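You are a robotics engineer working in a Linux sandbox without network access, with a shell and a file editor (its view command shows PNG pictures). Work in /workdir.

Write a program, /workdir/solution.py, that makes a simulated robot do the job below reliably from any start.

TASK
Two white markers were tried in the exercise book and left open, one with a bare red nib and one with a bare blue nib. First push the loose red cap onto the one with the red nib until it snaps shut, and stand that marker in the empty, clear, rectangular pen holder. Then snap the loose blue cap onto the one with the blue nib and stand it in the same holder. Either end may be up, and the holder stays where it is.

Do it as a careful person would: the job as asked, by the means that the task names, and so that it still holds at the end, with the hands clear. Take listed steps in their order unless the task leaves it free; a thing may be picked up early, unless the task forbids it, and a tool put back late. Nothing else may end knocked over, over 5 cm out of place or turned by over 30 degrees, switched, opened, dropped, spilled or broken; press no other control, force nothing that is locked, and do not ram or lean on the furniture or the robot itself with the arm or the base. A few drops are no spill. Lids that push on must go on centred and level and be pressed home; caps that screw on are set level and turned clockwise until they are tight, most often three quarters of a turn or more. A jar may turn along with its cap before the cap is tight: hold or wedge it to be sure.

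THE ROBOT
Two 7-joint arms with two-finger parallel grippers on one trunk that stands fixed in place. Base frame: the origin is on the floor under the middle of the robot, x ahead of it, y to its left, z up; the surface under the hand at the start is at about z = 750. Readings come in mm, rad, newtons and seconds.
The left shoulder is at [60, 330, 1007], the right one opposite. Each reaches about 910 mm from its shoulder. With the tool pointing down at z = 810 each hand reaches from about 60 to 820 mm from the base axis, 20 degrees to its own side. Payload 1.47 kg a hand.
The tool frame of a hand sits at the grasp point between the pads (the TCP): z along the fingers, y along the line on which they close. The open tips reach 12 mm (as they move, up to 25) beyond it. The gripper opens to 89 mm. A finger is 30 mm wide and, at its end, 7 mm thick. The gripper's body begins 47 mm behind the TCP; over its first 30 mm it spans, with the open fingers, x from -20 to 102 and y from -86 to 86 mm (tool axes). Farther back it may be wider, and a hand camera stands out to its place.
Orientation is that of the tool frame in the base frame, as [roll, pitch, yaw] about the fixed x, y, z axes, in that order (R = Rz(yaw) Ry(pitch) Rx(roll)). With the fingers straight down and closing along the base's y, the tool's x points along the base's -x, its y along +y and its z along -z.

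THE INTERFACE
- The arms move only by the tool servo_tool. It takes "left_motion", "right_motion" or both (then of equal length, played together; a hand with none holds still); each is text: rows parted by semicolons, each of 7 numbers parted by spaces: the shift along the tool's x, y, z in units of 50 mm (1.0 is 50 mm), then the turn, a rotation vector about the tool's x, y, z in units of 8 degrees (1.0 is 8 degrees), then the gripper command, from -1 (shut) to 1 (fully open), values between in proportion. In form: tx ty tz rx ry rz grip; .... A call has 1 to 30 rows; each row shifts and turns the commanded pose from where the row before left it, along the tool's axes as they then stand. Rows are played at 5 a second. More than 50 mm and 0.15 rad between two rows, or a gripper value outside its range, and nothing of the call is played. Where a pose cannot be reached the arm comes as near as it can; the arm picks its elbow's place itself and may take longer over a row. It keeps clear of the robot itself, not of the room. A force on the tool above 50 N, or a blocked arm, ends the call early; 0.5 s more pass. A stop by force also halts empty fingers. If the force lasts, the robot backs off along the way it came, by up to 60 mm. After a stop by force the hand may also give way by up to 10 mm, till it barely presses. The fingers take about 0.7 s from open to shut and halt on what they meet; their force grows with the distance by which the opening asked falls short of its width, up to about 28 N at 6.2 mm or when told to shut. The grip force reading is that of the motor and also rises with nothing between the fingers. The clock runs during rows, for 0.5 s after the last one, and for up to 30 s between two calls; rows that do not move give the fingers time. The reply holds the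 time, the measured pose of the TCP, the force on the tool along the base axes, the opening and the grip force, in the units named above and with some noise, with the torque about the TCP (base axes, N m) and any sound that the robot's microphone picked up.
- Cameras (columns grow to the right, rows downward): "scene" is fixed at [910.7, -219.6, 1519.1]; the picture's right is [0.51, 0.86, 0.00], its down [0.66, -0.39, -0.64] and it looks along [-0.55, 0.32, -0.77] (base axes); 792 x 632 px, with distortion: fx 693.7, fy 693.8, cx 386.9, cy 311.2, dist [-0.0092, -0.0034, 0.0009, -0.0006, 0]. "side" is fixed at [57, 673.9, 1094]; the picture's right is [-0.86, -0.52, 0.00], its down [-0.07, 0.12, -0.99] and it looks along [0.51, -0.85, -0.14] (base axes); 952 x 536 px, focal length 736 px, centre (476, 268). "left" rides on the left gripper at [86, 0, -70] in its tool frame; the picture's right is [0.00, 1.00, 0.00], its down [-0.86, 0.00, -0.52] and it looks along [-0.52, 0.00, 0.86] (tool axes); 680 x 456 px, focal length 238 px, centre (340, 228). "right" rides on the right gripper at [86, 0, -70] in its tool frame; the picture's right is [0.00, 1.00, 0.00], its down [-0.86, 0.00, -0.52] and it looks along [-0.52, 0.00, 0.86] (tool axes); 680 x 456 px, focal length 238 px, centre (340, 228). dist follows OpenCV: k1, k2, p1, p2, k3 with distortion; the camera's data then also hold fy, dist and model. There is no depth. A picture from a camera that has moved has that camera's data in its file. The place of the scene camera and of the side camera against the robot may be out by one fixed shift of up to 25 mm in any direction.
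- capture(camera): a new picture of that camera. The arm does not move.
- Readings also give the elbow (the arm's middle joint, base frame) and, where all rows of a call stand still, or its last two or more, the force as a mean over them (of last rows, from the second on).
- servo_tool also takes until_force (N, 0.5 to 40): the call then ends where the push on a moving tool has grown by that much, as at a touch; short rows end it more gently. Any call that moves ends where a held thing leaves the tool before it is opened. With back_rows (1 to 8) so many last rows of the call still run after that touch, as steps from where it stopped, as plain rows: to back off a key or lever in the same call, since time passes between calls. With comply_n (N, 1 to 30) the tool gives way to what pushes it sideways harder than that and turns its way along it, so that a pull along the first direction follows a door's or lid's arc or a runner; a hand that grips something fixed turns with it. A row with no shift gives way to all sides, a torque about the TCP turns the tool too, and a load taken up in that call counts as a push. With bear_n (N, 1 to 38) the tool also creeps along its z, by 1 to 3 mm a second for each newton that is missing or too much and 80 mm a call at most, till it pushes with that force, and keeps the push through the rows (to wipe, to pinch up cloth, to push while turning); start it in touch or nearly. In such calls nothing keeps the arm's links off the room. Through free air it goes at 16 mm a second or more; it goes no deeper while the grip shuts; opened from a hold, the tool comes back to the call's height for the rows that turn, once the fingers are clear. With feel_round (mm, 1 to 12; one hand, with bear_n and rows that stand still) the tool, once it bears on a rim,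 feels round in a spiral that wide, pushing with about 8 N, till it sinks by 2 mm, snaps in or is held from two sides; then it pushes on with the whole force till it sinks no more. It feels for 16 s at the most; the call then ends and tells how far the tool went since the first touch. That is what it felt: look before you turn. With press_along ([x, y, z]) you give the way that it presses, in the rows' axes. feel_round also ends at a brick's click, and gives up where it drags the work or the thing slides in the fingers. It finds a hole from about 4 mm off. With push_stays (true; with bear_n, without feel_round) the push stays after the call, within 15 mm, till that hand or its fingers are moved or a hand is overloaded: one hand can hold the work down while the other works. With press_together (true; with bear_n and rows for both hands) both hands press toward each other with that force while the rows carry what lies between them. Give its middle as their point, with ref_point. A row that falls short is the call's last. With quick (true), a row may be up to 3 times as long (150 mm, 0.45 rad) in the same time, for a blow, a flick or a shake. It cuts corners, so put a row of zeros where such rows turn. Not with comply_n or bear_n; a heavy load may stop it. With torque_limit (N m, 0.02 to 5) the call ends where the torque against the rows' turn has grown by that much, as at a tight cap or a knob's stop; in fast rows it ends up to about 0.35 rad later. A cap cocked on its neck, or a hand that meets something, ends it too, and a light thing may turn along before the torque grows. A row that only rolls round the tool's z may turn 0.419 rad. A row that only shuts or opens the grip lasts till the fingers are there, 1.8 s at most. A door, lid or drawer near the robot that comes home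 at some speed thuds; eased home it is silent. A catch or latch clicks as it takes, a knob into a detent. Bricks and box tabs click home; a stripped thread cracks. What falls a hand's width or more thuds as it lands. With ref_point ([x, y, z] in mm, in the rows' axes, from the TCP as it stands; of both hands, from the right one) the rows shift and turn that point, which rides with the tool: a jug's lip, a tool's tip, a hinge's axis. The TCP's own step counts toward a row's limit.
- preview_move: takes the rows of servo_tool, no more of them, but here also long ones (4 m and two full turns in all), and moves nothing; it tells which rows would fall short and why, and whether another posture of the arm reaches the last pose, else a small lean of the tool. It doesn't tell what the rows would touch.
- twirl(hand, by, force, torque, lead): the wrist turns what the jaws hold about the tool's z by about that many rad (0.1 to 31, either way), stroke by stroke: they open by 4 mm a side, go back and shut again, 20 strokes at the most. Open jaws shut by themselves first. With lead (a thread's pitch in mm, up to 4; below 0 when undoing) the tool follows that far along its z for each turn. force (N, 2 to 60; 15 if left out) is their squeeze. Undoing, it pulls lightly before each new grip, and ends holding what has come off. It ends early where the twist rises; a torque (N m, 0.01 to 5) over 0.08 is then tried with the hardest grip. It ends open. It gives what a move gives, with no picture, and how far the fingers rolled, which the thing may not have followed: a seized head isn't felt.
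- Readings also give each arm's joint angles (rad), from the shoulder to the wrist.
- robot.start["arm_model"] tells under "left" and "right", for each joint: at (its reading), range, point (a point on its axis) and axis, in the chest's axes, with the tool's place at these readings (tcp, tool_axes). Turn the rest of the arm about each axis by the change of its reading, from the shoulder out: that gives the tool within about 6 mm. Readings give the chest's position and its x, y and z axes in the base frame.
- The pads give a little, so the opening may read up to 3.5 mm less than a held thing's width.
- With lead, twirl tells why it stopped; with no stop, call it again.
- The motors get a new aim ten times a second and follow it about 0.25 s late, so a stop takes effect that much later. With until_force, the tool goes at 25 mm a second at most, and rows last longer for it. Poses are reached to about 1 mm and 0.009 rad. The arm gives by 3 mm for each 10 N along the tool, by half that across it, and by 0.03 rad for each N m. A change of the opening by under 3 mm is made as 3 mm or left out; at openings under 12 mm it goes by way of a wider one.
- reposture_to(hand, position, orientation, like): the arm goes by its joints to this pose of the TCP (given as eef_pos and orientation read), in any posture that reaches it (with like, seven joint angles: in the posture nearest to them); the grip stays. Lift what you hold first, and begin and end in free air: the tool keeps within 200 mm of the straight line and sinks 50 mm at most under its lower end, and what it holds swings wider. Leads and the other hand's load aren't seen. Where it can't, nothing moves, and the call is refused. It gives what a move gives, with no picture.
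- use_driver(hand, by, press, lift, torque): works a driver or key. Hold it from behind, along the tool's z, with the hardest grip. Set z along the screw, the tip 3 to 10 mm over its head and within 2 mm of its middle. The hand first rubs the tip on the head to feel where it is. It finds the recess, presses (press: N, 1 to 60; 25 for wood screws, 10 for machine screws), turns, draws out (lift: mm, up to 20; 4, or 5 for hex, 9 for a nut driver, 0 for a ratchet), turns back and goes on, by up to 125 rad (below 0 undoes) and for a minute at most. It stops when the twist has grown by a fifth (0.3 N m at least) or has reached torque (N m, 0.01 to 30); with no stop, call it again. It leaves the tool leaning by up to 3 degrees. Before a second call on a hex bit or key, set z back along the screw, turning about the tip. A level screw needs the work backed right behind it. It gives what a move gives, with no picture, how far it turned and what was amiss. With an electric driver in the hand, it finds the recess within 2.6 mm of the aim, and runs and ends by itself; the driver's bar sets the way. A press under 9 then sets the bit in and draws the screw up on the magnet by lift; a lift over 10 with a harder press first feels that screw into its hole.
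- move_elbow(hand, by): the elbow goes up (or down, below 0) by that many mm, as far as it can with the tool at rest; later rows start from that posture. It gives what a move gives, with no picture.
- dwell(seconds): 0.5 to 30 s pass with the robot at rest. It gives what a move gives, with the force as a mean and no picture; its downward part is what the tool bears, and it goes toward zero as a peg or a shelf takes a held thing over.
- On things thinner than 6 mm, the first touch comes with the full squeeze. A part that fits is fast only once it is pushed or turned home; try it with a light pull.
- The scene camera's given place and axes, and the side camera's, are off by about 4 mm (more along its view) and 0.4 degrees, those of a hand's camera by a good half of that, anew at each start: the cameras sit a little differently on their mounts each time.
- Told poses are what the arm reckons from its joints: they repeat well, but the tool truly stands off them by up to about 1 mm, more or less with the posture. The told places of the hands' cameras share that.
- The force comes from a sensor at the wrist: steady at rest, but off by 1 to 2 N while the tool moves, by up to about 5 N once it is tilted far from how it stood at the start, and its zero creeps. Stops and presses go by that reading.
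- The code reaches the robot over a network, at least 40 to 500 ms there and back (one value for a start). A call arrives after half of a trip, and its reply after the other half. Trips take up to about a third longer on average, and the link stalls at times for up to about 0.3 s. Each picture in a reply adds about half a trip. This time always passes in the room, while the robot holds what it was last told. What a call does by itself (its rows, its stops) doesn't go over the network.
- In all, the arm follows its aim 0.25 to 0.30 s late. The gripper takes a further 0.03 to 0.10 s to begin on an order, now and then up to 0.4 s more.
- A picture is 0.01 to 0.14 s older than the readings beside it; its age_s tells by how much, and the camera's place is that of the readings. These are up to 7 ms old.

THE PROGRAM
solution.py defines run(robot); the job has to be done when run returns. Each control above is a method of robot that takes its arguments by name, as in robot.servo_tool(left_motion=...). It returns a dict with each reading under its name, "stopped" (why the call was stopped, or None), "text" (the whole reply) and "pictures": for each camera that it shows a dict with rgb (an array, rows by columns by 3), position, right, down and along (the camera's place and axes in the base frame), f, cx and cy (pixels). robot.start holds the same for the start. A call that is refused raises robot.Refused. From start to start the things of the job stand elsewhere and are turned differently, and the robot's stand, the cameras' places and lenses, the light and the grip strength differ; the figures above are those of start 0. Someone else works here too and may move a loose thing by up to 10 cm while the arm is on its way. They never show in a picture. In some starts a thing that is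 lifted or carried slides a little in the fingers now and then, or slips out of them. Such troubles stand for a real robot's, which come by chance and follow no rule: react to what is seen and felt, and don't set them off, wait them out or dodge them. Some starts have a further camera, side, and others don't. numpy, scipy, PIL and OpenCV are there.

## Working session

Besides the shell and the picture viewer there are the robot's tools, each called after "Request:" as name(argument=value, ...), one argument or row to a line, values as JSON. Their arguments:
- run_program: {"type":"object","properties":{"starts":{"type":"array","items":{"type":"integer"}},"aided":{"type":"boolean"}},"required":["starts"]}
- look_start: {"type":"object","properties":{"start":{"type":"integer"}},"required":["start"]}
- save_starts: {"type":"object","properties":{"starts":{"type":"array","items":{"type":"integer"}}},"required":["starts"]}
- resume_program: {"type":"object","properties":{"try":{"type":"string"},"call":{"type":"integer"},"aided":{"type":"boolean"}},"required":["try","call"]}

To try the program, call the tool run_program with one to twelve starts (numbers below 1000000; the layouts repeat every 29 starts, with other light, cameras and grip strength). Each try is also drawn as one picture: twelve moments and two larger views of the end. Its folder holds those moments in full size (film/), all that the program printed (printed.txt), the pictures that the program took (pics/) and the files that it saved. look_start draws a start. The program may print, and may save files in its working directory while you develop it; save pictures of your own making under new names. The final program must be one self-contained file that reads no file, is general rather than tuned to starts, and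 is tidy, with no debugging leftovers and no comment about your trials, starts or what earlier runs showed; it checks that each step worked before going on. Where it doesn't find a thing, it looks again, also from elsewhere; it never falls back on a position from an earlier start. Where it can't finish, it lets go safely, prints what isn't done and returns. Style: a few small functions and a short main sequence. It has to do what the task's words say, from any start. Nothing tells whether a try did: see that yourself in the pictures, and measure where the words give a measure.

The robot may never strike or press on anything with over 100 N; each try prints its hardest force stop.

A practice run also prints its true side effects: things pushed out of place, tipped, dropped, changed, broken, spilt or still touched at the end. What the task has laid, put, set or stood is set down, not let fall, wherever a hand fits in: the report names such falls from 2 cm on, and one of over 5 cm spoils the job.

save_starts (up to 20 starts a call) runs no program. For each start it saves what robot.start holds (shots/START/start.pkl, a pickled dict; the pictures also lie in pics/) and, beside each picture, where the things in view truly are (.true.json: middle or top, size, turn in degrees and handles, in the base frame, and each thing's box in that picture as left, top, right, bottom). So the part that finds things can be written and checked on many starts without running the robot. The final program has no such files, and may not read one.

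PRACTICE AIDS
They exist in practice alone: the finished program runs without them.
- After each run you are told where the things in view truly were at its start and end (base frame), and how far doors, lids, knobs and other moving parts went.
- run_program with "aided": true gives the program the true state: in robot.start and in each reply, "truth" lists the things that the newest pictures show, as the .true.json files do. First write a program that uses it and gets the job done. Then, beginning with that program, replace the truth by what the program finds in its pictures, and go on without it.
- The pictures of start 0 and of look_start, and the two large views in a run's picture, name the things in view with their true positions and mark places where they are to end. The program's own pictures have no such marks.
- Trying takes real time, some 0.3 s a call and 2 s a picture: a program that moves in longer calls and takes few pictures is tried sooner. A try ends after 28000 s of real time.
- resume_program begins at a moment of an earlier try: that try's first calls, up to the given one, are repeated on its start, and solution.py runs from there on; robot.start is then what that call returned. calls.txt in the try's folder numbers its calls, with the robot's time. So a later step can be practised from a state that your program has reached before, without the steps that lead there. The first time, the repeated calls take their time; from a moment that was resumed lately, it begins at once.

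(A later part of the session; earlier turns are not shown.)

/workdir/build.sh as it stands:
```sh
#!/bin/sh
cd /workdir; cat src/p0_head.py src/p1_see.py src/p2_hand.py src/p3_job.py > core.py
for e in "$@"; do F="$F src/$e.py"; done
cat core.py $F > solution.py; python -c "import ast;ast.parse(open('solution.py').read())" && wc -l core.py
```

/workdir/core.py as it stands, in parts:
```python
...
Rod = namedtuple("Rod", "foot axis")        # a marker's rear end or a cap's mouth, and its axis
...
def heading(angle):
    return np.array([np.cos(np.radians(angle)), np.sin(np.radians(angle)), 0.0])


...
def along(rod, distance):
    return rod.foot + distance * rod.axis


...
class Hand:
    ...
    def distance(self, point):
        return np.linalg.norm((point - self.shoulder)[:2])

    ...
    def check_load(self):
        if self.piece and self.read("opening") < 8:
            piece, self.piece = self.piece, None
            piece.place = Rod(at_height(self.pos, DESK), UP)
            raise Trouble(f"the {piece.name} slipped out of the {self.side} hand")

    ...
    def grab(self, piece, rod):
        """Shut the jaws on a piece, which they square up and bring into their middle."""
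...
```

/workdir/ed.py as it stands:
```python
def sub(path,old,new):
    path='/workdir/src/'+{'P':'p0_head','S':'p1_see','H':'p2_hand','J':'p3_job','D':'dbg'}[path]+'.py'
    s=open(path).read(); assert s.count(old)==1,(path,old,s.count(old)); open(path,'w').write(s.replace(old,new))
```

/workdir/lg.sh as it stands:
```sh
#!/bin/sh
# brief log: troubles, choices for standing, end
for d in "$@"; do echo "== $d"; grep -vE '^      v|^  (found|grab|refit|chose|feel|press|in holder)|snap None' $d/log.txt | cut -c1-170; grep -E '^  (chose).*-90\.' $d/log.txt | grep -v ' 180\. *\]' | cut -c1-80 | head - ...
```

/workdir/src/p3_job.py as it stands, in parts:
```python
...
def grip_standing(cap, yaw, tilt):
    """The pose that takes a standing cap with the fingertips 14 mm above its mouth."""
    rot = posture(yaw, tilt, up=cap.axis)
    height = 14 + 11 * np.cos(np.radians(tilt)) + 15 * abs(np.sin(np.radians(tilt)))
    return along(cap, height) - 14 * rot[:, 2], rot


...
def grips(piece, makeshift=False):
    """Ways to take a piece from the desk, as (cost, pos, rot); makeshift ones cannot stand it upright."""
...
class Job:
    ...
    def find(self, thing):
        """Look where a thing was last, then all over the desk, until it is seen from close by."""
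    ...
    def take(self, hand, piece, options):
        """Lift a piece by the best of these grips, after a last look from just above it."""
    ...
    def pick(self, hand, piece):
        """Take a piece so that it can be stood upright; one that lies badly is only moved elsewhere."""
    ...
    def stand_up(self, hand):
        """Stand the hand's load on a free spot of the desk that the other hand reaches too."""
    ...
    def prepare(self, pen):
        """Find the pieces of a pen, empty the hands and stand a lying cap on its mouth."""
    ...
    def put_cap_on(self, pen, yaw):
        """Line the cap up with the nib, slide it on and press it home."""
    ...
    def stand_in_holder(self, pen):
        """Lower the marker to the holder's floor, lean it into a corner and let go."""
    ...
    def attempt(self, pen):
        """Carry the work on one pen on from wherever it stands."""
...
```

Request:
run_program(
  starts=[6,9],
  aided=true,
)

```text
start 6: the program ran to its end; ended at 626 s after 354 calls; force stops 0; side effects: none; picture: runs/028_start6/film.png
truly, at the start (base frame, mm): red whiteboard marker middle [520.0, -191.0, 758.0], turned 117.0 degrees; pen holder middle [525.0, -70.0, 801.0], turned 126.0 degrees; blue big-tank marker middle [433.0, -120.0, 759.0], turned 86.0 degrees; blue big-tank marker cap middle [430.0, 119.0, 769.0], turned -90.0 degrees; red whiteboard marker cap middle [550.0, 150.0, 768.0], turned -90.0 degrees; scale tare key middle [673.0, 285.0, 766.0], slid to -0.0 (shut 0.0, open 2.0)
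truly, at the end (base frame, mm): red whiteboard marker middle [550.0, -85.0, 824.0], turned -77.0 degrees; pen holder middle [524.0, -69.0, 801.0], turned 126.0 degrees; blue big-tank marker middle [502.0, -52.0, 814.0], turned -89.0 degrees; scale tare key middle [673.0, 285.0, 766.0], slid to -0.0 (shut 0.0, open 2.0); red whiteboard marker cap middle [563.0, -85.0, 886.0], turned -111.0 degrees; scale power key middle [688.0, 396.0, 766.0], slid to -0.0 (shut 0.0, open 2.0); blue big-tank marker cap middle [492.0, -54.0, 865.0], turned -132.0 degrees; charging pad middle [650.0, -535.0, 754.0], turned -90.0 degrees; desk scale middle [756.0, 329.0, 759.0], turned -98.0 degrees; exercise book's right page middle [757.0, -90.0, 754.0], its own corners [[644.0, -35.0, 752.0], [661.0, -171.0, 754.0], [870.0, -145.0, 753.0], [852.0, -8.0, 752.0]], 100% lying open; charging pad lead middle [750.0, -579.0, 752.0]; exercise book middle [757.0, -91.0, 752.0], turned -83.0 degrees; game controller middle [862.0, -287.0, 768.0], turned -90.0 degrees; exercise book's left page middle [739.0, 49.0, 754.0], its own corners [[627.0, 104.0, 753.0], [644.0, -33.0, 752.0], [852.0, -6.0, 752.0], [835.0, 130.0, 756.0]], 100% lying open; exercise book cover middle [740.0, 47.0, 752.0], turned to 0.0 degrees (shut 180.0, open 0.0); controller pairing button middle [890.0, -272.0, 786.0], slid to -0.0 (shut 0.0, open 2.0)
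truly, parts that move: scale tare key slides from 0 (shut) to 2 (open) mm: -0 at the start, -0 to -0 on the way, -0 at the end; controller pairing button slides from 0 (shut) to 2 (open) mm: -0 at the start, -0 to -0 on the way, -0 at the end; thumb stick turns from 0 (shut) to 20 (open) degrees: 0 at the start, 0 to 0 on the way, 0 at the end; scale power key slides from 0 (shut) to 2 (open) mm: -0 at the start, -0 to -0 on the way, -0 at the end; exercise book cover turns from 180 (shut) to 0 (open) degrees: 0 at the start, 0 to 0 on the way, 0 at the end; controller back button slides from 0 (shut) to 2 (open) mm: -0 at the start, -0 to -0 on the way, -0 at the end

start 9: the program ran to its end; ended at 932 s after 487 calls; force stops 0; side effects: red board marker is still touched; picture: runs/028_start9/film.png
truly, at the start (base frame, mm): red whiteboard marker middle [620.0, -191.0, 758.0], turned 117.0 degrees; pen holder middle [624.0, 35.0, 801.0], turned -91.0 degrees; blue big-tank marker middle [533.0, -120.0, 759.0], turned 86.0 degrees; blue big-tank marker cap middle [530.0, 119.0, 769.0], turned -90.0 degrees
truly, at the end (base frame, mm): red whiteboard marker middle [592.0, -344.0, 942.0], turned -26.0 degrees; pen holder middle [624.0, 35.0, 801.0], turned -91.0 degrees; blue big-tank marker middle [533.0, -120.0, 759.0], turned 86.0 degrees; red whiteboard marker cap middle [624.0, -288.0, 942.0], turned -30.0 degrees; scale tare key middle [773.0, 285.0, 766.0], slid to -0.0 (shut 0.0, open 2.0); scale power key middle [788.0, 396.0, 766.0], slid to -0.0 (shut 0.0, open 2.0); blue big-tank marker cap middle [530.0, 119.0, 769.0], turned -90.0 degrees; desk scale middle [856.0, 330.0, 759.0], turned -98.0 degrees; charging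 pad middle [750.0, -535.0, 754.0], turned -90.0 degrees; exercise book's right page middle [857.0, -90.0, 754.0], its own corners [[744.0, -34.0, 752.0], [761.0, -171.0, 754.0], [970.0, -145.0, 753.0], [952.0, -8.0, 752.0]], 100% lying open; exercise book middle [857.0, -91.0, 752.0], turned -83.0 degrees; charging pad lead middle [851.0, -578.0, 752.0]; exercise book's left page middle [839.0, 49.0, 754.0], its own corners [[727.0, 104.0, 753.0], [744.0, -33.0, 752.0], [952.0, -6.0, 752.0], [935.0, 130.0, 756.0]], 100% lying open; game controller middle [962.0, -287.0, 768.0], turned -90.0 degrees; exercise book cover middle [840.0, 47.0, 752.0], turned to 0.0 degrees (shut 180.0, open 0.0); small whiteboard middle [800.0, 660.0, 753.0], turned -87.0 degrees
truly, parts that move: right desk drawer slides from 0 (shut) to 320 (open) mm: 0 at the start, 0 to 0 on the way, 0 at the end; scale tare key slides from 0 (shut) to 2 (open) mm: -0 at the start, -0 to -0 on the way, -0 at the end; left desk drawer slides from 0 (shut) to 320 (open) mm: 0 at the start, 0 to 0 on the way, 0 at the end; exercise book cover turns from 180 (shut) to 0 (open) degrees: 0 at the start, 0 to 0 on the way, 0 at the end; scale power key slides from 0 (shut) to 2 (open) mm: -0 at the start, -0 to -0 on the way, -0 at the end; thumb stick turns from 0 (shut) to 20 (open) degrees: 0 at the start, 0 to 0 on the way, 0 at the end
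```

```bash
cd /workdir; grep -vE '^      v|found pen holder' runs/028_start9/log.txt | cut -c1-170 | awk '/TEST/{f=1} f' | head -50; echo; grep -vE '^      v|found pen holder' runs/028_start6/log.txt | cut -c1-150 | grep -A8 -E 'TEST|slipped' | head -40
```

```text
TEST left standing
  in holder None [[480.0, -99.0, 821.0], 0] t 210.1
  found red capped marker [480.1 -98.9 750. ] err [ 0.1  0.1 -0.5] tilt 0/0 yaw 0/-91.0
  chose right [477.  -81.1 837. ] [100.   0. -90.] room 29
  grab right red capped marker 16.0 err [-0.   0.8 -0.5] tilt 0/0 yaw 0/-91.0 t 244.2 call 143
    preview ['row 14, 15, 16, 17, 18, 19, 20 (row 14: joint 5 at its end (1 is at the shoulder); short by 1.0 mm and 0.07 rad; another posture of the arm reaches th']
    preview ['row 15, 16, 17, 18, 19, 20, 21 (row 15: joint 5 at its end (1 is at the shoulder); short by 1.0 mm and 0.105 rad; another posture of the arm reaches t']
    preview ['row 15, 16, 17, 18, 19, 20, 21 (row 15: joint 5 at its end (1 is at the shoulder); short by 0.0 mm and 0.105 rad; another posture of the arm reaches t']
    preview ['row 15, 16, 17, 18, 19, 20, 21 (row 15: joint 5 at its end (1 is at the shoulder); short by 2.0 mm and 0.105 rad; another posture of the arm reaches t']
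    preview ['row 15, 16, 17, 18, 19, 20, 21, 22 (row 15: joint 5 at its end (1 is at the shoulder); short by 1.0 mm and 0.14 rad; another posture of the arm reache']
    preview ['row 14, 15, 16, 17, 18, 19, 20 (row 14: joint 5 at its end (1 is at the shoulder); short by 1.0 mm and 0.07 rad; another posture of the arm reaches th']
    preview ['row 15, 16, 17, 18, 19, 20, 21 (row 15: joint 5 at its end (1 is at the shoulder); short by 2.0 mm and 0.105 rad; another posture of the arm reaches t']
    preview ['row 14, 15, 16, 17, 18, 19, 20, 21, 22, 23 (row 14: joint 5 at its end (1 is at the shoulder); short by 1.0 mm and 0.07 rad; another posture of the ar']
    preview ['row 15, 16, 17, 18, 19, 20, 21 (row 15: joint 5 at its end (1 is at the shoulder); short by 1.0 mm and 0.105 rad; another posture of the arm reaches t']
    preview ['row 15, 16, 17, 18, 19, 20, 21, 22 (row 15: joint 5 at its end (1 is at the shoulder); short by 1.0 mm and 0.14 rad; another posture of the arm reache']
    preview ['row 15, 16, 17, 18, 19, 20, 21 (row 15: joint 5 at its end (1 is at the shoulder); short by 1.0 mm and 0.105 rad; another posture of the arm reaches t']
    preview ['row 14, 15, 16, 17, 18, 19, 20 (row 14: joint 5 at its end (1 is at the shoulder); short by 1.0 mm and 0.07 rad; another posture of the arm reaches th']
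    preview ['row 14, 15, 16, 17, 18, 19, 20 (row 14: joint 5 at its end (1 is at the shoulder); short by 1.0 mm and 0.07 rad; another posture of the arm reaches th']
    preview ['row 14, 15, 16, 17, 18, 19, 20 (row 14: joint 5 at its end (1 is at the shoulder); short by 1.0 mm and 0.07 rad; another posture of the arm reaches th']
    preview ['row 15, 16, 17, 18, 19, 20, 21 (row 15: joint 5 at its end (1 is at the shoulder); short by 1.0 mm and 0.105 rad; another posture of the arm reaches t']
    preview ['row 15, 16, 17, 18, 19, 20, 21 (row 15: joint 5 at its end (1 is at the shoulder); short by 3.0 mm and 0.105 rad; another posture of the arm reaches t']
    preview ['row 15, 16, 17, 18, 19, 20, 21 (row 15: joint 5 at its end (1 is at the shoulder); short by 2.0 mm and 0.105 rad; another posture of the arm reaches t']
    preview ['row 15, 16, 17, 18, 19, 20, 21, 22 (row 15: joint 5 at its end (1 is at the shoulder); short by 0.0 mm and 0.14 rad; another posture of the arm reache']
    preview ['row 15, 16, 17, 18, 19, 20, 21 (row 15: joint 5 at its end (1 is at the shoulder); short by 3.0 mm and 0.105 rad; another posture of the arm reaches t']
    preview ['row 14, 15, 16, 17, 18, 19, 20, 21, 22, 23 (row 14: joint 5 at its end (1 is at the shoulder); short by 1.0 mm and 0.07 rad; another posture of the ar']
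the right hand has no room
  chose right [ 640.  -260.   837.1] [180.    0.2 -90.1] room 42
the right arm hangs too low to go down to the desk
  chose right [ 600.  -280.   837.1] [180.    0.2 -90.1] room 56
the right arm hangs too low to go down to the desk
  chose right [ 640.  -300.   837.1] [180.    0.2 -90.1] room 73
the right arm hangs too low to go down to the desk
  chose right [ 680.  -280.   837.1] [180.    0.2 -90.1] room 52
the right arm hangs too low to go down to the desk
  chose right [ 580.  -240.   837.1] [180.    0.2 -90.1] room 37
the right arm hangs too low to go down to the desk
  chose right [ 640.  -260.   837.1] [180.    0.2 -90.1] room 42
the right arm hangs too low to go down to the desk
  chose right [ 580.  -120.   837.1] [180.    0.2 -90.1] room 32
the right arm hangs too low to go down to the desk
  chose right [ 600.  -280.   837.1] [180.    0.2 -90.1] room 56
the right arm hangs too low to go down to the desk
  chose right [ 640.  -300.   837.1] [180.    0.2 -90.1] room 73
the right arm hangs too low to go down to the desk
  chose right [ 640.  -260.   837.1] [180.    0.2 -90.1] room 42
the right arm hangs too low to go down to the desk
  chose right [ 600.  -280.   837.1] [180.    0.2 -90.1] room 56
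the right arm hangs too low to go down to the desk
  chose right [ 640.  -300.   837.1] [180.    0.2 -90.1] room 73
the right arm hangs too low to go down to the desk

TEST left standing
  in holder None [[380.0, -121.0, 820.0], 0] t 205.3
  found red capped marker [ 380.  -120.5  750. ] err [-0.   0.5  0.5] tilt 0/0 yaw 0/-68.0
  chose right [ 380.  -138.5  837. ] [-90.   0. -90.] room 41
  grab right red capped marker 16.0 err [ 0.5  0.9 -0.5] tilt 0/0 yaw 0/-67.0 t 235.1 call 140
  chose right [ 383.2 -178.   838.4] [-80.   0. -90.] room 43
  feel right True left [ 0.7  0.3 16.1] foot [ 380.6 -159.7  750.1] F [-0.4  0.4  0.8] el 1177 J1 2.02 J2 -0.84 J7 -2.65
  grab left red capped marker 14.0 err [-0.4  0.3 -0.4] tilt 0/0 yaw 139/-54.0 t 262.1 call 151
  chose left [ 533.   -82.3 1074.8] [ 138.9    0.  -157.1] room 63
--
TEST left standing
  in holder None [[380.0, -59.0, 810.0], 0] t 495.4
  found blue capped marker [380.8 -56.1 750. ] err [0.8 2.9 0. ] tilt 0/0 yaw 0/-79.0
  chose right [380.8 -74.1 820. ] [-90.   0. -90.] room 56
  grab right blue capped marker 18.0 err [-0.4  0.4  0. ] tilt 0/0 yaw 0/-79.0 t 524.2 call 302
  chose right [ 381.8 -118.4  822.8] [-84.3   0.  -90. ] room 75
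  feel right True left [ 0.7 -0.5 16.2] foot [ 380.7 -100.5  750.2] F [-0.4 -0.1  0.7] el 1200 J1 2.37 J2 -0.72 J7 -2.89
  grab left blue capped marker 19.6 err [-0.3  0.5  0.2] tilt 0/0 yaw 22/-74.0 t 551.8 call 314
  chose left [ 508.9  -49.7 1052.4] [ 139.8    0.  -157.4] room 52
```

```bash
cd /workdir && cat > e7.py <<'E'
from ed import sub
sub('J','''    if rod.axis[2] > 0.5 and piece.is_cap:
''','''    if stands(rod):
''')
sub('J','''    elif rod.axis[2] > 0.5:
        for yaw in range(-180, 180, 10):
            yield abs(abs(yaw) - 90) / 3, along(rod, piece.grips[0]) - 18 * heading(yaw), posture(yaw, 90)
''','')
sub('P','''def posture(''','''def stands(rod):
    return rod.axis[2] > 0.5


def posture(''')
sub('J','not pen.snapped and pen.cap.place.axis[2] < 0.5','not pen.snapped and not stands(pen.cap.place)')
sub('J','if self.find(pen.cap).axis[2] < 0.5','if not stands(self.find(pen.cap))')
sub('J','''    def hand_over(self, pen, yaw):''','''    def grip_by_cap(self, pen, marker, yaw):
        """The pose that takes a standing marker by its cap, the more tipped the farther the holder is."""
        tilt = np.clip((self.capper.distance(self.holder.place.foot) - 500) / 5, 15, 45)
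        return grip_standing(Rod(along(marker, pen.seat), marker.axis), yaw, tilt)

    def hand_over(self, pen, yaw):''')
sub('J','''        cap = Rod(along(marker, pen.seat), marker.axis)
        tilt = np.clip((capper.distance(self.holder.place.foot) - 500) / 5, 15, 45)
        pos, rot = grip_standing(cap, yaw, tilt)
''','''        pos, rot = self.grip_by_cap(pen, marker, yaw)
''')
sub('J','capper.grab(pen.cap, cap)','capper.grab(pen.cap, Rod(along(marker, pen.seat), marker.axis))')
sub('J','''    def attempt(self, pen):
        """Carry the work on one pen on from wherever it stands."""
        steady, capper = self.steady, self.capper
        self.find(self.holder)
        if capper.piece is not pen.whole:
            self.prepare(pen)
            self.pick(steady, pen.whole if pen.snapped else pen.marker)
            if not pen.snapped:
                self.pick(capper, pen.cap)
            steady.check_load()
            self.stand_up(steady)
            yaw = steady.yaw + steady.sign * 120
            if not pen.snapped:
                self.put_cap_on(pen, yaw)
            self.hand_over(pen, yaw)
        self.stand_in_holder(pen)
''','''    def fetch_capped(self, pen):
        """Get the marker into the capper's hand with its cap on, from however the pieces lie."""
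        steady, capper = self.steady, self.capper
        self.prepare(pen)
        if pen.snapped and stands(pen.whole.place):
            ways = [(abs(yaw) / 20, *self.grip_by_cap(pen, pen.whole.place, yaw)) for yaw in range(-180, 180, 15)]
            return self.take(capper, pen.whole, ways)
        self.pick(steady, pen.whole if pen.snapped else pen.marker)
        if not pen.snapped:
            self.pick(capper, pen.cap)
        steady.check_load()
        self.stand_up(steady)
        yaw = steady.yaw + steady.sign * 120
        if not pen.snapped:
            self.put_cap_on(pen, yaw)
        self.hand_over(pen, yaw)
''')
sub('J','''                self.attempt(pen)
''','''                self.find(self.holder)
                if self.capper.piece is not pen.whole:
                    self.fetch_capped(pen)
                self.stand_in_holder(pen)
''')
E
python e7.py && ./build.sh dbg x_stand
```

```text
900 core.py
```

Request:
run_program(
  starts=[9,19],
  aided=true,
)

```text
start 9: the program ran to its end; ended at 566 s after 340 calls; force stops 0; side effects: none; picture: runs/029_start9/film.png
truly, at the start (base frame, mm): red whiteboard marker middle [620.0, -191.0, 758.0], turned 117.0 degrees; pen holder middle [624.0, 35.0, 801.0], turned -91.0 degrees; blue big-tank marker middle [533.0, -120.0, 759.0], turned 86.0 degrees; blue big-tank marker cap middle [530.0, 119.0, 769.0], turned -90.0 degrees
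truly, at the end (base frame, mm): red whiteboard marker middle [635.0, 10.0, 824.0], turned -120.0 degrees; pen holder middle [622.0, 38.0, 801.0], turned -90.0 degrees; blue big-tank marker middle [614.0, 64.0, 814.0], turned -110.0 degrees; scale tare key middle [773.0, 285.0, 766.0], slid to -0.0 (shut 0.0, open 2.0); blue big-tank marker cap middle [606.0, 69.0, 865.0], turned -142.0 degrees; scale power key middle [788.0, 396.0, 766.0], slid to -0.0 (shut 0.0, open 2.0); charging pad middle [750.0, -535.0, 754.0], turned -90.0 degrees; desk scale middle [856.0, 330.0, 759.0], turned -98.0 degrees; red whiteboard marker cap middle [645.0, 2.0, 886.0], turned 165.0 degrees; exercise book's right page middle [857.0, -90.0, 754.0], its own corners [[744.0, -34.0, 752.0], [761.0, -171.0, 754.0], [970.0, -145.0, 753.0], [952.0, -8.0, 752.0]], 100% lying open; charging pad lead middle [851.0, -578.0, 752.0]; exercise book middle [857.0, -91.0, 752.0], turned -83.0 degrees; game controller middle [962.0, -287.0, 768.0], turned -90.0 degrees; exercise book's left page middle [839.0, 49.0, 754.0], its own corners [[727.0, 104.0, 753.0], [744.0, -33.0, 752.0], [952.0, -6.0, 752.0], [935.0, 130.0, 756.0]], 100% lying open; exercise book cover middle [840.0, 47.0, 752.0], turned to 0.0 degrees (shut 180.0, open 0.0); small whiteboard middle [800.0, 660.0, 753.0], turned -87.0 degrees
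truly, parts that move: right desk drawer slides from 0 (shut) to 320 (open) mm: 0 at the start, 0 to 0 on the way, 0 at the end; scale tare key slides from 0 (shut) to 2 (open) mm: -0 at the start, -0 to -0 on the way, -0 at the end; left desk drawer slides from 0 (shut) to 320 (open) mm: 0 at the start, 0 to 0 on the way, 0 at the end; exercise book cover turns from 180 (shut) to 0 (open) degrees: 0 at the start, 0 to 0 on the way, 0 at the end; scale power key slides from 0 (shut) to 2 (open) mm: -0 at the start, -0 to -0 on the way, -0 at the end; thumb stick turns from 0 (shut) to 20 (open) degrees: 0 at the start, 0 to 0 on the way, 0 at the end

start 19: the program ran to its end; ended at 484 s after 332 calls; force stops 0; side effects: none; picture: runs/029_start19/film.png
truly, at the start (base frame, mm): red whiteboard marker middle [620.0, -191.0, 758.0], turned 117.0 degrees; pen holder middle [682.0, -80.0, 801.0], turned 11.0 degrees; blue big-tank marker middle [533.0, -120.0, 759.0], turned 86.0 degrees; blue big-tank marker cap middle [530.0, 119.0, 769.0], turned -90.0 degrees; red whiteboard marker cap middle [650.0, 150.0, 768.0], turned -90.0 degrees
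truly, at the end (base frame, mm): red whiteboard marker middle [709.0, -85.0, 824.0], turned -124.0 degrees; pen holder middle [679.0, -79.0, 801.0], turned 10.0 degrees; blue big-tank marker middle [654.0, -74.0, 814.0], turned -119.0 degrees; scale tare key middle [773.0, 285.0, 766.0], slid to -0.0 (shut 0.0, open 2.0); red whiteboard marker cap middle [718.0, -96.0, 886.0], turned -152.0 degrees; scale power key middle [788.0, 396.0, 766.0], slid to -0.0 (shut 0.0, open 2.0); blue big-tank marker cap middle [646.0, -68.0, 865.0], turned -154.0 degrees; charging pad middle [750.0, -535.0, 754.0], turned -90.0 degrees; desk scale middle [856.0, 330.0, 759.0], turned -98.0 degrees; exercise book's right page middle [857.0, -90.0, 754.0], its own corners [[744.0, -34.0, 752.0], [761.0, -171.0, 754.0], [970.0, -145.0, 753.0], [952.0, -8.0, 752.0]], 100% lying open; charging pad lead middle [851.0, -578.0, 752.0]; exercise book middle [857.0, -91.0, 752.0], turned -83.0 degrees; game controller middle [962.0, -287.0, 768.0], turned -90.0 degrees; exercise book's left page middle [839.0, 49.0, 754.0], its own corners [[727.0, 104.0, 753.0], [744.0, -33.0, 752.0], [952.0, -6.0, 752.0], [935.0, 130.0, 756.0]], 100% lying open; exercise book cover middle [840.0, 47.0, 752.0], turned to 0.0 degrees (shut 180.0, open 0.0); small whiteboard middle [800.0, 660.0, 753.0], turned -87.0 degrees
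truly, parts that move: right desk drawer slides from 0 (shut) to 320 (open) mm: 0 at the start, 0 to 0 on the way, 0 at the end; scale tare key slides from 0 (shut) to 2 (open) mm: -0 at the start, -0 to -0 on the way, -0 at the end; left desk drawer slides from 0 (shut) to 320 (open) mm: 0 at the start, 0 to 0 on the way, 0 at the end; exercise book cover turns from 180 (shut) to 0 (open) degrees: 0 at the start, 0 to 0 on the way, 0 at the end; scale power key slides from 0 (shut) to 2 (open) mm: -0 at the start, -0 to -0 on the way, -0 at the end; thumb stick turns from 0 (shut) to 20 (open) degrees: 0 at the start, 0 to 0 on the way, 0 at the end; controller back button slides from 0 (shut) to 2 (open) mm: -0 at the start, -0 to -0 on the way, -0 at the end; controller pairing button slides from 0 (shut) to 2 (open) mm: -0 at the start, -0 to -0 on the way, -0 at the end
```

```bash
cd /workdir; for s in 9 19; do grep -vE '^      v|found pen holder' runs/029_start$s/log.txt | cut -c1-150 | grep -A7 -E 'TEST|slipped' | head -40; ./lg.sh runs/029_start$s; done
```

```text
TEST left standing
  in holder None [[481.0, -99.0, 821.0], 0] t 205.6
  found red capped marker [480.3 -99.2 750. ] err [-0.7 -0.2 -0.5] tilt 0/0 yaw 0/-91.0
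  chose left [473.9 -99.2 910.1] [ 180.     0.  -152.6] room 127
  grab left red capped marker 14.8 err [ 2.3  0.1 -0.5] tilt 0/0 yaw 0/-91.0 t 233.2 call 142
  chose left [ 618.    18.9 1075. ] [ 150.9    0.  -152.7] room 63
  refit red capped marker v16 score 0.51 [-3.   0.8  0.2] err [ 0.6  0.3 -2.6] tilt 0/0 yaw 160/-120.0
  feel left True left [ 0.5  0.3 12.6] foot [625.4  17.  750.6] F [ 0.4 -0.8  0.5] el 1263 J1 0.50 J2 0.36 J7 -0.01
--
TEST left standing
  in holder None [[500.0, 1.0, 810.0], 0] t 474.3
  found blue capped marker [500.8   3.6 750. ] err [0.8 2.6 0. ] tilt 0/0 yaw 0/-83.0
  chose left [494.4   3.6 887.1] [ 180.     0.  -152.7] room 80
  grab left blue capped marker 18.5 err [1.4 1.2 0. ] tilt 0/0 yaw 0/-83.0 t 495.6 call 302
  chose left [ 618.2   59.1 1052.2] [ 154.1    0.  -152.8] room 52
  refit blue capped marker v34 score 0.67 [-1.5  0.8  0. ] err [ 0.1  0.6 -1.1] tilt 0/0 yaw -148/-110.0
  feel left True left [-0.3  0.3 13.4] foot [623.   57.6 751.4] F [ 0.2 -0.5  0.2] el 1267 J1 0.49 J2 0.33 J7 -0.03
== runs/029_start9
TEST left standing
TEST left standing
END t 565.6 calls 340
  chose right [ 479.6 -119.   839.1] [-91.3   0.  -90. ] room 35
  chose right [502.1 -17.3 822.4] [-83.1   0.  -90. ] room 43
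  in holder None [[481.0, -99.0, 821.0], 0] t 205.6
  in holder [ 21.5 -36.1 135. ] [[636.0, 7.0, 824.0], 12] t 298.6
  in holder None [[500.0, 1.0, 810.0], 0] t 474.3
  in holder [-17.2  31.1 113.5] [[614.0, 64.0, 814.0], 10] t 561.9
TEST left standing
  in holder None [[481.0, -101.0, 821.0], 0] t 180.2
  found red capped marker [481.5 -99.9 750. ] err [ 0.5  1.1 -0.5] tilt 0/0 yaw 0/-91.0
  chose left [471.6 -99.9 909.3] [ 180.    0. -135.] room 124
  grab left red capped marker 14.4 err [ 1.1 -0.9 -0.5] tilt 0/0 yaw 0/-91.0 t 200.9 call 140
  chose left [ 694.   -69.9 1074.6] [ 147.8    0.  -135.1] room 63
  refit red capped marker v17 score 0.48 [-0.2  0.  -0.8] err [-0.5  0.1 -0.5] tilt 2/0 yaw -34/-123.0
  feel left True left [-1.4  0.5 15.1] foot [699.8 -73.4 753.1] F [ 0.1 -0.6  0.7] el 1210 J1 0.46 J2 0.64 J7 0.33
--
TEST left standing
  in holder None [[520.0, 6.0, 810.0], 0] t 404.7
  found blue capped marker [522.    4.1 750. ] err [ 2.  -1.9  0. ] tilt 0/0 yaw 0/-84.0
  chose left [512.1   4.1 886.3] [ 180.    0. -135.] room 107
  grab left blue capped marker 18.5 err [2.7 0.5 0. ] tilt 0/1 yaw 0/-84.0 t 428.3 call 298
  chose left [ 654.1  -76.6 1051.2] [ 145.6    0.  -135. ] room 52
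  refit blue capped marker v35 score 0.57 [-1.5 -1.5 -0.8] err [-0.4  1.1 -0.3] tilt 2/1 yaw -27/-119.0
  feel left True left [-0.3  0.3 15.1] foot [662.1 -81.  753.1] F [-0.1 -0.1  0.6] el 1217 J1 0.57 J2 0.61 J7 0.31
== runs/029_start19
TEST left standing
TEST left standing
END t 483.9 calls 332
  chose right [ 479.6 -118.7  839.2] [-91.3   0.  -90.2] room 35
  chose right [521.7 -17.2 822.3] [-84.3   0.  -90. ] room 40
  in holder None [[481.0, -101.0, 821.0], 0] t 180.2
  in holder [ 39.  -16.6 135. ] [[712.0, -85.0, 824.0], 13] t 251.7
  in holder None [[520.0, 6.0, 810.0], 0] t 404.7
  in holder [-33.1  11.7 113.5] [[654.0, -74.0, 814.0], 11] t 480.7
```

```bash
cd /workdir && cat build.sh && wc -l src/*.py && cat src/p0_head.py src/p1_see.py
```

```text
#!/bin/sh
cd /workdir; cat src/p0_head.py src/p1_see.py src/p2_hand.py src/p3_job.py > core.py
for e in "$@"; do F="$F src/$e.py"; done
cat core.py $F > solution.py; python -c "import ast;ast.parse(open('solution.py').read())" && wc -l core.py
   75 src/dbg.py
   57 src/old_p0.py
  170 src/old_p1.py
  101 src/p0_head.py
  187 src/p1_see.py
  234 src/p2_hand.py
  378 src/p3_job.py
   26 src/x_elbow.py
   17 src/x_reach.py
   32 src/x_rec.py
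    9 src/x_stand.py
 1286 total
"""Snap the loose caps onto two markers and stand the markers in the pen holder.

One hand stands a marker nib up on the desk.  The other sets the cap on it,
presses it home and carries the marker by its cap into the holder.
Lengths are in mm, angles in degrees and places in the robot's base frame.
"""
from collections import namedtuple
from contextlib import contextmanager, suppress
from functools import cache
from itertools import product

import cv2
import numpy as np
from scipy.spatial.transform import Rotation

UP = np.array([0.0, 0.0, 1.0])
DESK = 750.0
SAFE = DESK + 165               # hands and their loads travel above this height
PLAY = 15.0                     # the jaws open this much wider than what they take
HOLDER_HALF = np.array([42.0, 27.5])
HOLDER_RIM = DESK + 102

# Outlines as (distance from the marker's rear end or the cap's mouth, radius), and where to grip the barrel.
MARKERS = {
    "red": dict(barrel=((0, 6), (7, 8), (117, 8)), nose=((119, 5.5), (122, 5.5), (134, 2.3)),
                nib=((134, 2), (138, 2), (141, 1)), cap=((0, 8), (12, 8), (14, 5.8), (36, 5.6)),
                grips=(87, 81, 93)),
    "blue": dict(barrel=((0, 7), (5, 9), (94, 9)), nose=((96, 6.2), (100, 6.2), (113, 2.5)),
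                 nib=((113, 2.2), (117, 2), (120, 1)), cap=((0, 9.4), (37, 7.8), (39, 6.5)),
                 grips=(70, 66, 74)),
}

Rod = namedtuple("Rod", "foot axis")        # a marker's rear end or a cap's mouth, and its axis
Box = namedtuple("Box", "foot yaw")         # the middle of the holder's bottom, and its long side


class Trouble(Exception):
    """A step did not work out."""


class NoRoom(Trouble):
    """No pose both fits between the things on the desk and is within reach."""


@contextmanager
def reported():
    """Print a trouble and carry on."""
    try:
        yield
    except Trouble as trouble:
        print(trouble)


# ---------------------------------------------------------------- geometry

def unit(vector):
    return vector / np.linalg.norm(vector)


def heading(angle):
    return np.array([np.cos(np.radians(angle)), np.sin(np.radians(angle)), 0.0])


def azimuth(vector):
    return np.degrees(np.arctan2(vector[1], vector[0]))


def wrap(angle):
    return (angle + 180) % 360 - 180


def at_height(point, z):
    return np.array([point[0], point[1], z], float)


def along(rod, distance):
    return rod.foot + distance * rod.axis


def stands(rod):
    return rod.axis[2] > 0.5


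def posture(yaw, tilt=0, roll=0, up=UP):
    """Fingers pointing against `up` with the camera toward yaw, then tipped forward and sideways."""
    lean = Rotation.align_vectors([up], [UP])[0]
    return (lean * Rotation.from_euler("ZXY", [yaw, 180 + roll, tilt], degrees=True)).as_matrix()


@cache
def hand_shape(span):
    """Points that fill a hand around a thing this wide: fingers, links, body, wrist and camera."""
    w = (span + PLAY) / 2
    boxes = [(-15, 15, w, w + 7, 15, 25), (-15, 15, w, w + 14, -15, 15), (-15, 15, w, w + 32, -32, -15),
             (-12, 12, w, w + 53, -62, -34), (-22, 22, 0, 52, -70, -47), (-38, 38, 0, 52, -160, -70),
             (-50, 50, 0, 50, -290, -160), (-58, -35, 0, 21, -124, -84), (68, 104, 0, 15, -98, -65)]
    half = [point for box in boxes for point in product(
        *(np.linspace(low, high, int((high - low) / 14) + 2) for low, high in zip(box[::2], box[1::2])))]
    return np.vstack([half, np.multiply(half, (1, -1, 1))])


# ---------------------------------------------------------------- seeing

def ramp(values, low, high):
    return np.clip((values - low) / (high - low), 0, 1)


def sample(image, pixels):
    """The image's mean over each row of pixels."""
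    return cv2.remap(image, pixels.astype("float32"), None, cv2.INTER_LINEAR).mean(1)


def climb(score, start, steps):
    """Hill-climb with ever finer steps; gives the best score and its parameters."""
    place = np.array(start, float)
    best = score(place)
    for scale in (1, 0.5, 0.25, 0.125):
        for _ in range(15):
            trials = [place + sign * scale * step for step in np.diag(steps) for sign in (1, -1)]
            scores = [score(trial) for trial in trials]
            if max(scores) <= best:
                break
            best, place = max(scores), trials[np.argmax(scores)]
    return best, place


def best_of(guesses):
    return max(guesses, key=lambda guess: guess[0], default=(0.0, None))


class View:
    """A picture split into layers: red, blue, pale (not wood) and thin pale lines."""

    def __init__(self, picture, eye, axes):
        self.eye, self.axes = eye, axes
        self.f, self.centre = picture["f"], np.array([picture["cx"], picture["cy"]])
        r, g, b = cv2.GaussianBlur(picture["rgb"].astype("float32"), (0, 0), 0.6).transpose(2, 0, 1)
        red = ramp((r - np.maximum(g, b)) / (r + 25), 0.22, 0.52)
        blue = ramp((b - np.maximum(r, g)) / (b + 25), 0.2, 0.5)
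        lines = cv2.morphologyEx(ramp((b + 5) / (r + 5), 0.4, 1.2), cv2.MORPH_TOPHAT, np.ones((9, 9)))
        self.layers = {"red": red, "blue": blue, "pale": ramp((b + 5) / (g + 5), 0.6, 1.0),
                       "lines": ramp(lines, 0.03, 0.3)}
        self.lit = (np.maximum(r, b) > 70) | (red + blue > 0.2)
        self.shown = np.ones(r.shape, "uint8")

    def pixels(self, points):
        seen = (points - self.eye) @ self.axes.T
        return self.centre + self.f * seen[..., :2] / np.maximum(seen[..., 2:], 1)

    def hide(self, corners):
        """Disregard what lies behind a convex body."""
        cv2.fillConvexPoly(self.shown, cv2.convexHull(self.pixels(corners).astype("int32")), 0)

    def bare(self, spots):
        """Which of these spots have nothing but the desk's wood around them."""
        around = [radius * heading(angle) for radius in (12, 28) for angle in range(0, 360, 30)]
        wood = np.float32(self.lit & (self.layers["pale"] < 0.5))
        return sample(wood, self.pixels(spots[:, None] + around)) > 0.95

    def patches(self, colour, z, area):
        """Where patches of a colour and of roughly this area lie within reach, if at height z."""
        _, _, stats, middles = cv2.connectedComponentsWithStats((self.layers[colour] > 0.3).astype("uint8"))
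        for pixel, count in zip(middles[1:], stats[1:, cv2.CC_STAT_AREA]):
            ray = np.append((pixel - self.centre) / self.f, 1) @ self.axes
            depth = (z - self.eye[2]) / min(ray[2], -1e-3)
            point, size = self.eye + depth * ray, count * (depth / self.f) ** 2 / np.linalg.norm(ray)
            if 250 < point[0] < 800 and abs(point[1]) < 550 and 0.12 < size / area < 3.5:
                yield point

    def contrast(self, layer, outline, rod):
        """How much more of a layer lies inside a round thing's outline than just around it."""
        across = unit(np.cross(rod.axis, [0.6, 0.4, 1.0]))
        turns = np.linspace(0, 2 * np.pi, 16, endpoint=False)[:, None]
        circle = np.cos(turns) * across + np.sin(turns) * np.cross(rod.axis, across)
        rings = self.pixels(np.array([along(rod, s) + radius * circle for s, radius in outline]))
        low = np.maximum(rings.min((0, 1)).astype(int) - 4, 0)
        high = np.minimum(rings.max((0, 1)).astype(int) + 6, self.lit.shape[::-1])
        if min(high - low) < 9 or np.abs(rings).max() > 3000:
            return 0.0
        fine = np.zeros((high - low)[::-1] * 3, "uint8")
        corners = np.round((rings - low) * 3 + 1).astype("int32")
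        for pair in zip(corners, corners[1:]):
            cv2.fillConvexPoly(fine, cv2.convexHull(np.vstack(pair)), 255)
        inside = cv2.resize(fine, high - low, interpolation=cv2.INTER_AREA) / np.float32(255)
        around = cv2.dilate(inside, np.ones((7, 7))) - inside
        window = np.s_[low[1]:high[1], low[0]:high[0]]
        values, shown = self.layers[layer][window], self.shown[window]
        lit = self.lit[window] * shown
        within = (values * lit * inside).sum() / max((lit * inside).sum(), 0.4 * (shown * inside).sum(), 1)
        without = (values * lit * around).sum() / max((lit * around).sum(), 1)
        return (within - without) / (1 - 0.6 * without)


def camera_place(pictures, told, axes):
    """Where a hand's camera really sits (tool frame), going by the tips of its wide open fingers."""
    edges = [((x, 44.4, 12), (0, -0.6, 0)) for x in range(-12, 13, 4)]
    edges += [((15, y, 12), (0.4, 0, 0.4)) for y in range(46, 51)]
    points, outward = np.vstack([edges, np.multiply(edges, (1, -1, 1))]).transpose(1, 0, 2)
    bright = sum(np.log(picture["rgb"][..., 0].astype("float32") + 20) for picture in pictures)
    shifts = np.mgrid[-7:7:0.5, -7:7:0.5, -11:11:0.6].reshape(3, -1).T @ axes
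    view = View(pictures[0], told, axes)
    step = (sample(bright, view.pixels(points + outward - shifts[:, None]))
            - sample(bright, view.pixels(points - outward - shifts[:, None])))
    return told + shifts[step > step.max() - 0.02 * np.ptp(step)].mean(0)


class Piece:
    """A marker or cap.  Its parts are (weight, layer, outline), the coloured one last."""

    def __init__(self, kind, parts, sure, grips):
        self.kind, self.parts, self.sure, self.grips = kind, parts, sure, grips
        _, self.colour, outline = parts[-1]
        self.name, self.is_cap = f"{self.colour} {kind}", kind == "cap"
        self.radius = max(radius for _, radius in parts[0][2])
        self.length = outline[-1][0]
        self.mark = (outline[0][0] + self.length) / 2
        self.area = (self.length - outline[0][0]) * 2 * outline[0][1]
        self.place = None

    def span(self, rod, rot):
        """How wide the piece is between jaws that are turned this way."""
        return self.length if abs(rod.axis @ rot[:, 1]) > 0.7 else 2 * self.radius

    def match(self, view, rod):
        """How well all the parts show at this place, from 0 to 1."""
        return np.prod([max(view.contrast(layer, outline, rod), 0.01) ** weight
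                        for weight, layer, outline in self.parts])

    def fit(self, view, rod_at, starts, steps):
        def score(numbers):
            return self.match(view, rod_at(numbers))
        best, numbers = climb(score, max(starts, key=score), steps)
        return best, rod_at(numbers)

    def guesses(self, view):
        """Scored places where the piece may be lying on the desk or, with a cap on top, standing."""
        def lying(p):
            return Rod(at_height(p, DESK + self.radius) - self.mark * heading(p[2]), heading(p[2]))

        for x, y, _ in view.patches(self.colour, DESK + self.radius, self.area):
            for half in (0, 180):
                yield self.fit(view, lying, [(x, y, half + a) for a in range(0, 180, 6)], (2, 2, 2))
        if self.kind != "open marker":
            for x, y, _ in view.patches(self.colour, DESK + self.mark, self.area):
                yield self.fit(view, lambda p: Rod(at_height(p, DESK), UP), [(x, y)], (2, 2))


class Pen:
    """The marker and the cap of one colour, apart and together."""

    def __init__(self, colour, barrel, nose, nib, cap, grips):
        self.seat = barrel[-1][0]
        body = (0.5, "pale", barrel)
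        self.marker = Piece("open marker", (body, (0.3, "pale", nose), (0.2, colour, nib)), 0.33, grips)
        self.cap = Piece("cap", ((1, colour, cap),), 0.6, [22])
        seated = [(self.seat + s, radius) for s, radius in cap]
        self.whole = Piece("capped marker", (body, (0.5, colour, seated)), 0.5, grips)
        self.snapped = False


class Holder:
    """The clear pen holder, which shows only by its edges."""

    name, sure, place = "pen holder", 0.5, None

    @staticmethod
    def match(view, lines, feet, yaw):
        corners = [heading(yaw) * a * (HOLDER_HALF[0] - 1.5) + heading(yaw + 90) * b * (HOLDER_HALF[1] - 1.5)
                   for a, b in ((1, 1), (1, -1), (-1, -1), (-1, 1))]
        low, high = 2 * UP, (HOLDER_RIM - DESK - 1) * UP
        edges = [(a + z, b + z) for a, b in zip(corners, np.roll(corners, 1, 0)) for z in (low, high, high)]
        edges += [(a + low, a + high) for a in corners]
        points = np.vstack([np.linspace(a, b, 7)[1:-1] for a, b in edges])
        return sample(lines, view.pixels(feet[:, None] + points))

    def guesses(self, view):
        """Scored places where the holder may be standing."""
        lines = view.layers["lines"]
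        soft = cv2.GaussianBlur(lines, (0, 0), 2) - cv2.GaussianBlur(lines, (0, 0), 8)
        sharp = soft + lines
        grid = np.mgrid[250:800:5, -400:500:5, DESK:DESK + 1].reshape(3, -1).T
        for yaw in range(0, 180, 10):
            x, y, _ = grid[self.match(view, soft, grid, yaw).argmax()]
            best, p = climb(lambda p: self.match(view, sharp, at_height(p, DESK)[None], p[2])[0],
                            (x, y, yaw), (3, 3, 4))
            yield best, Box(at_height(p, DESK), p[2])
```

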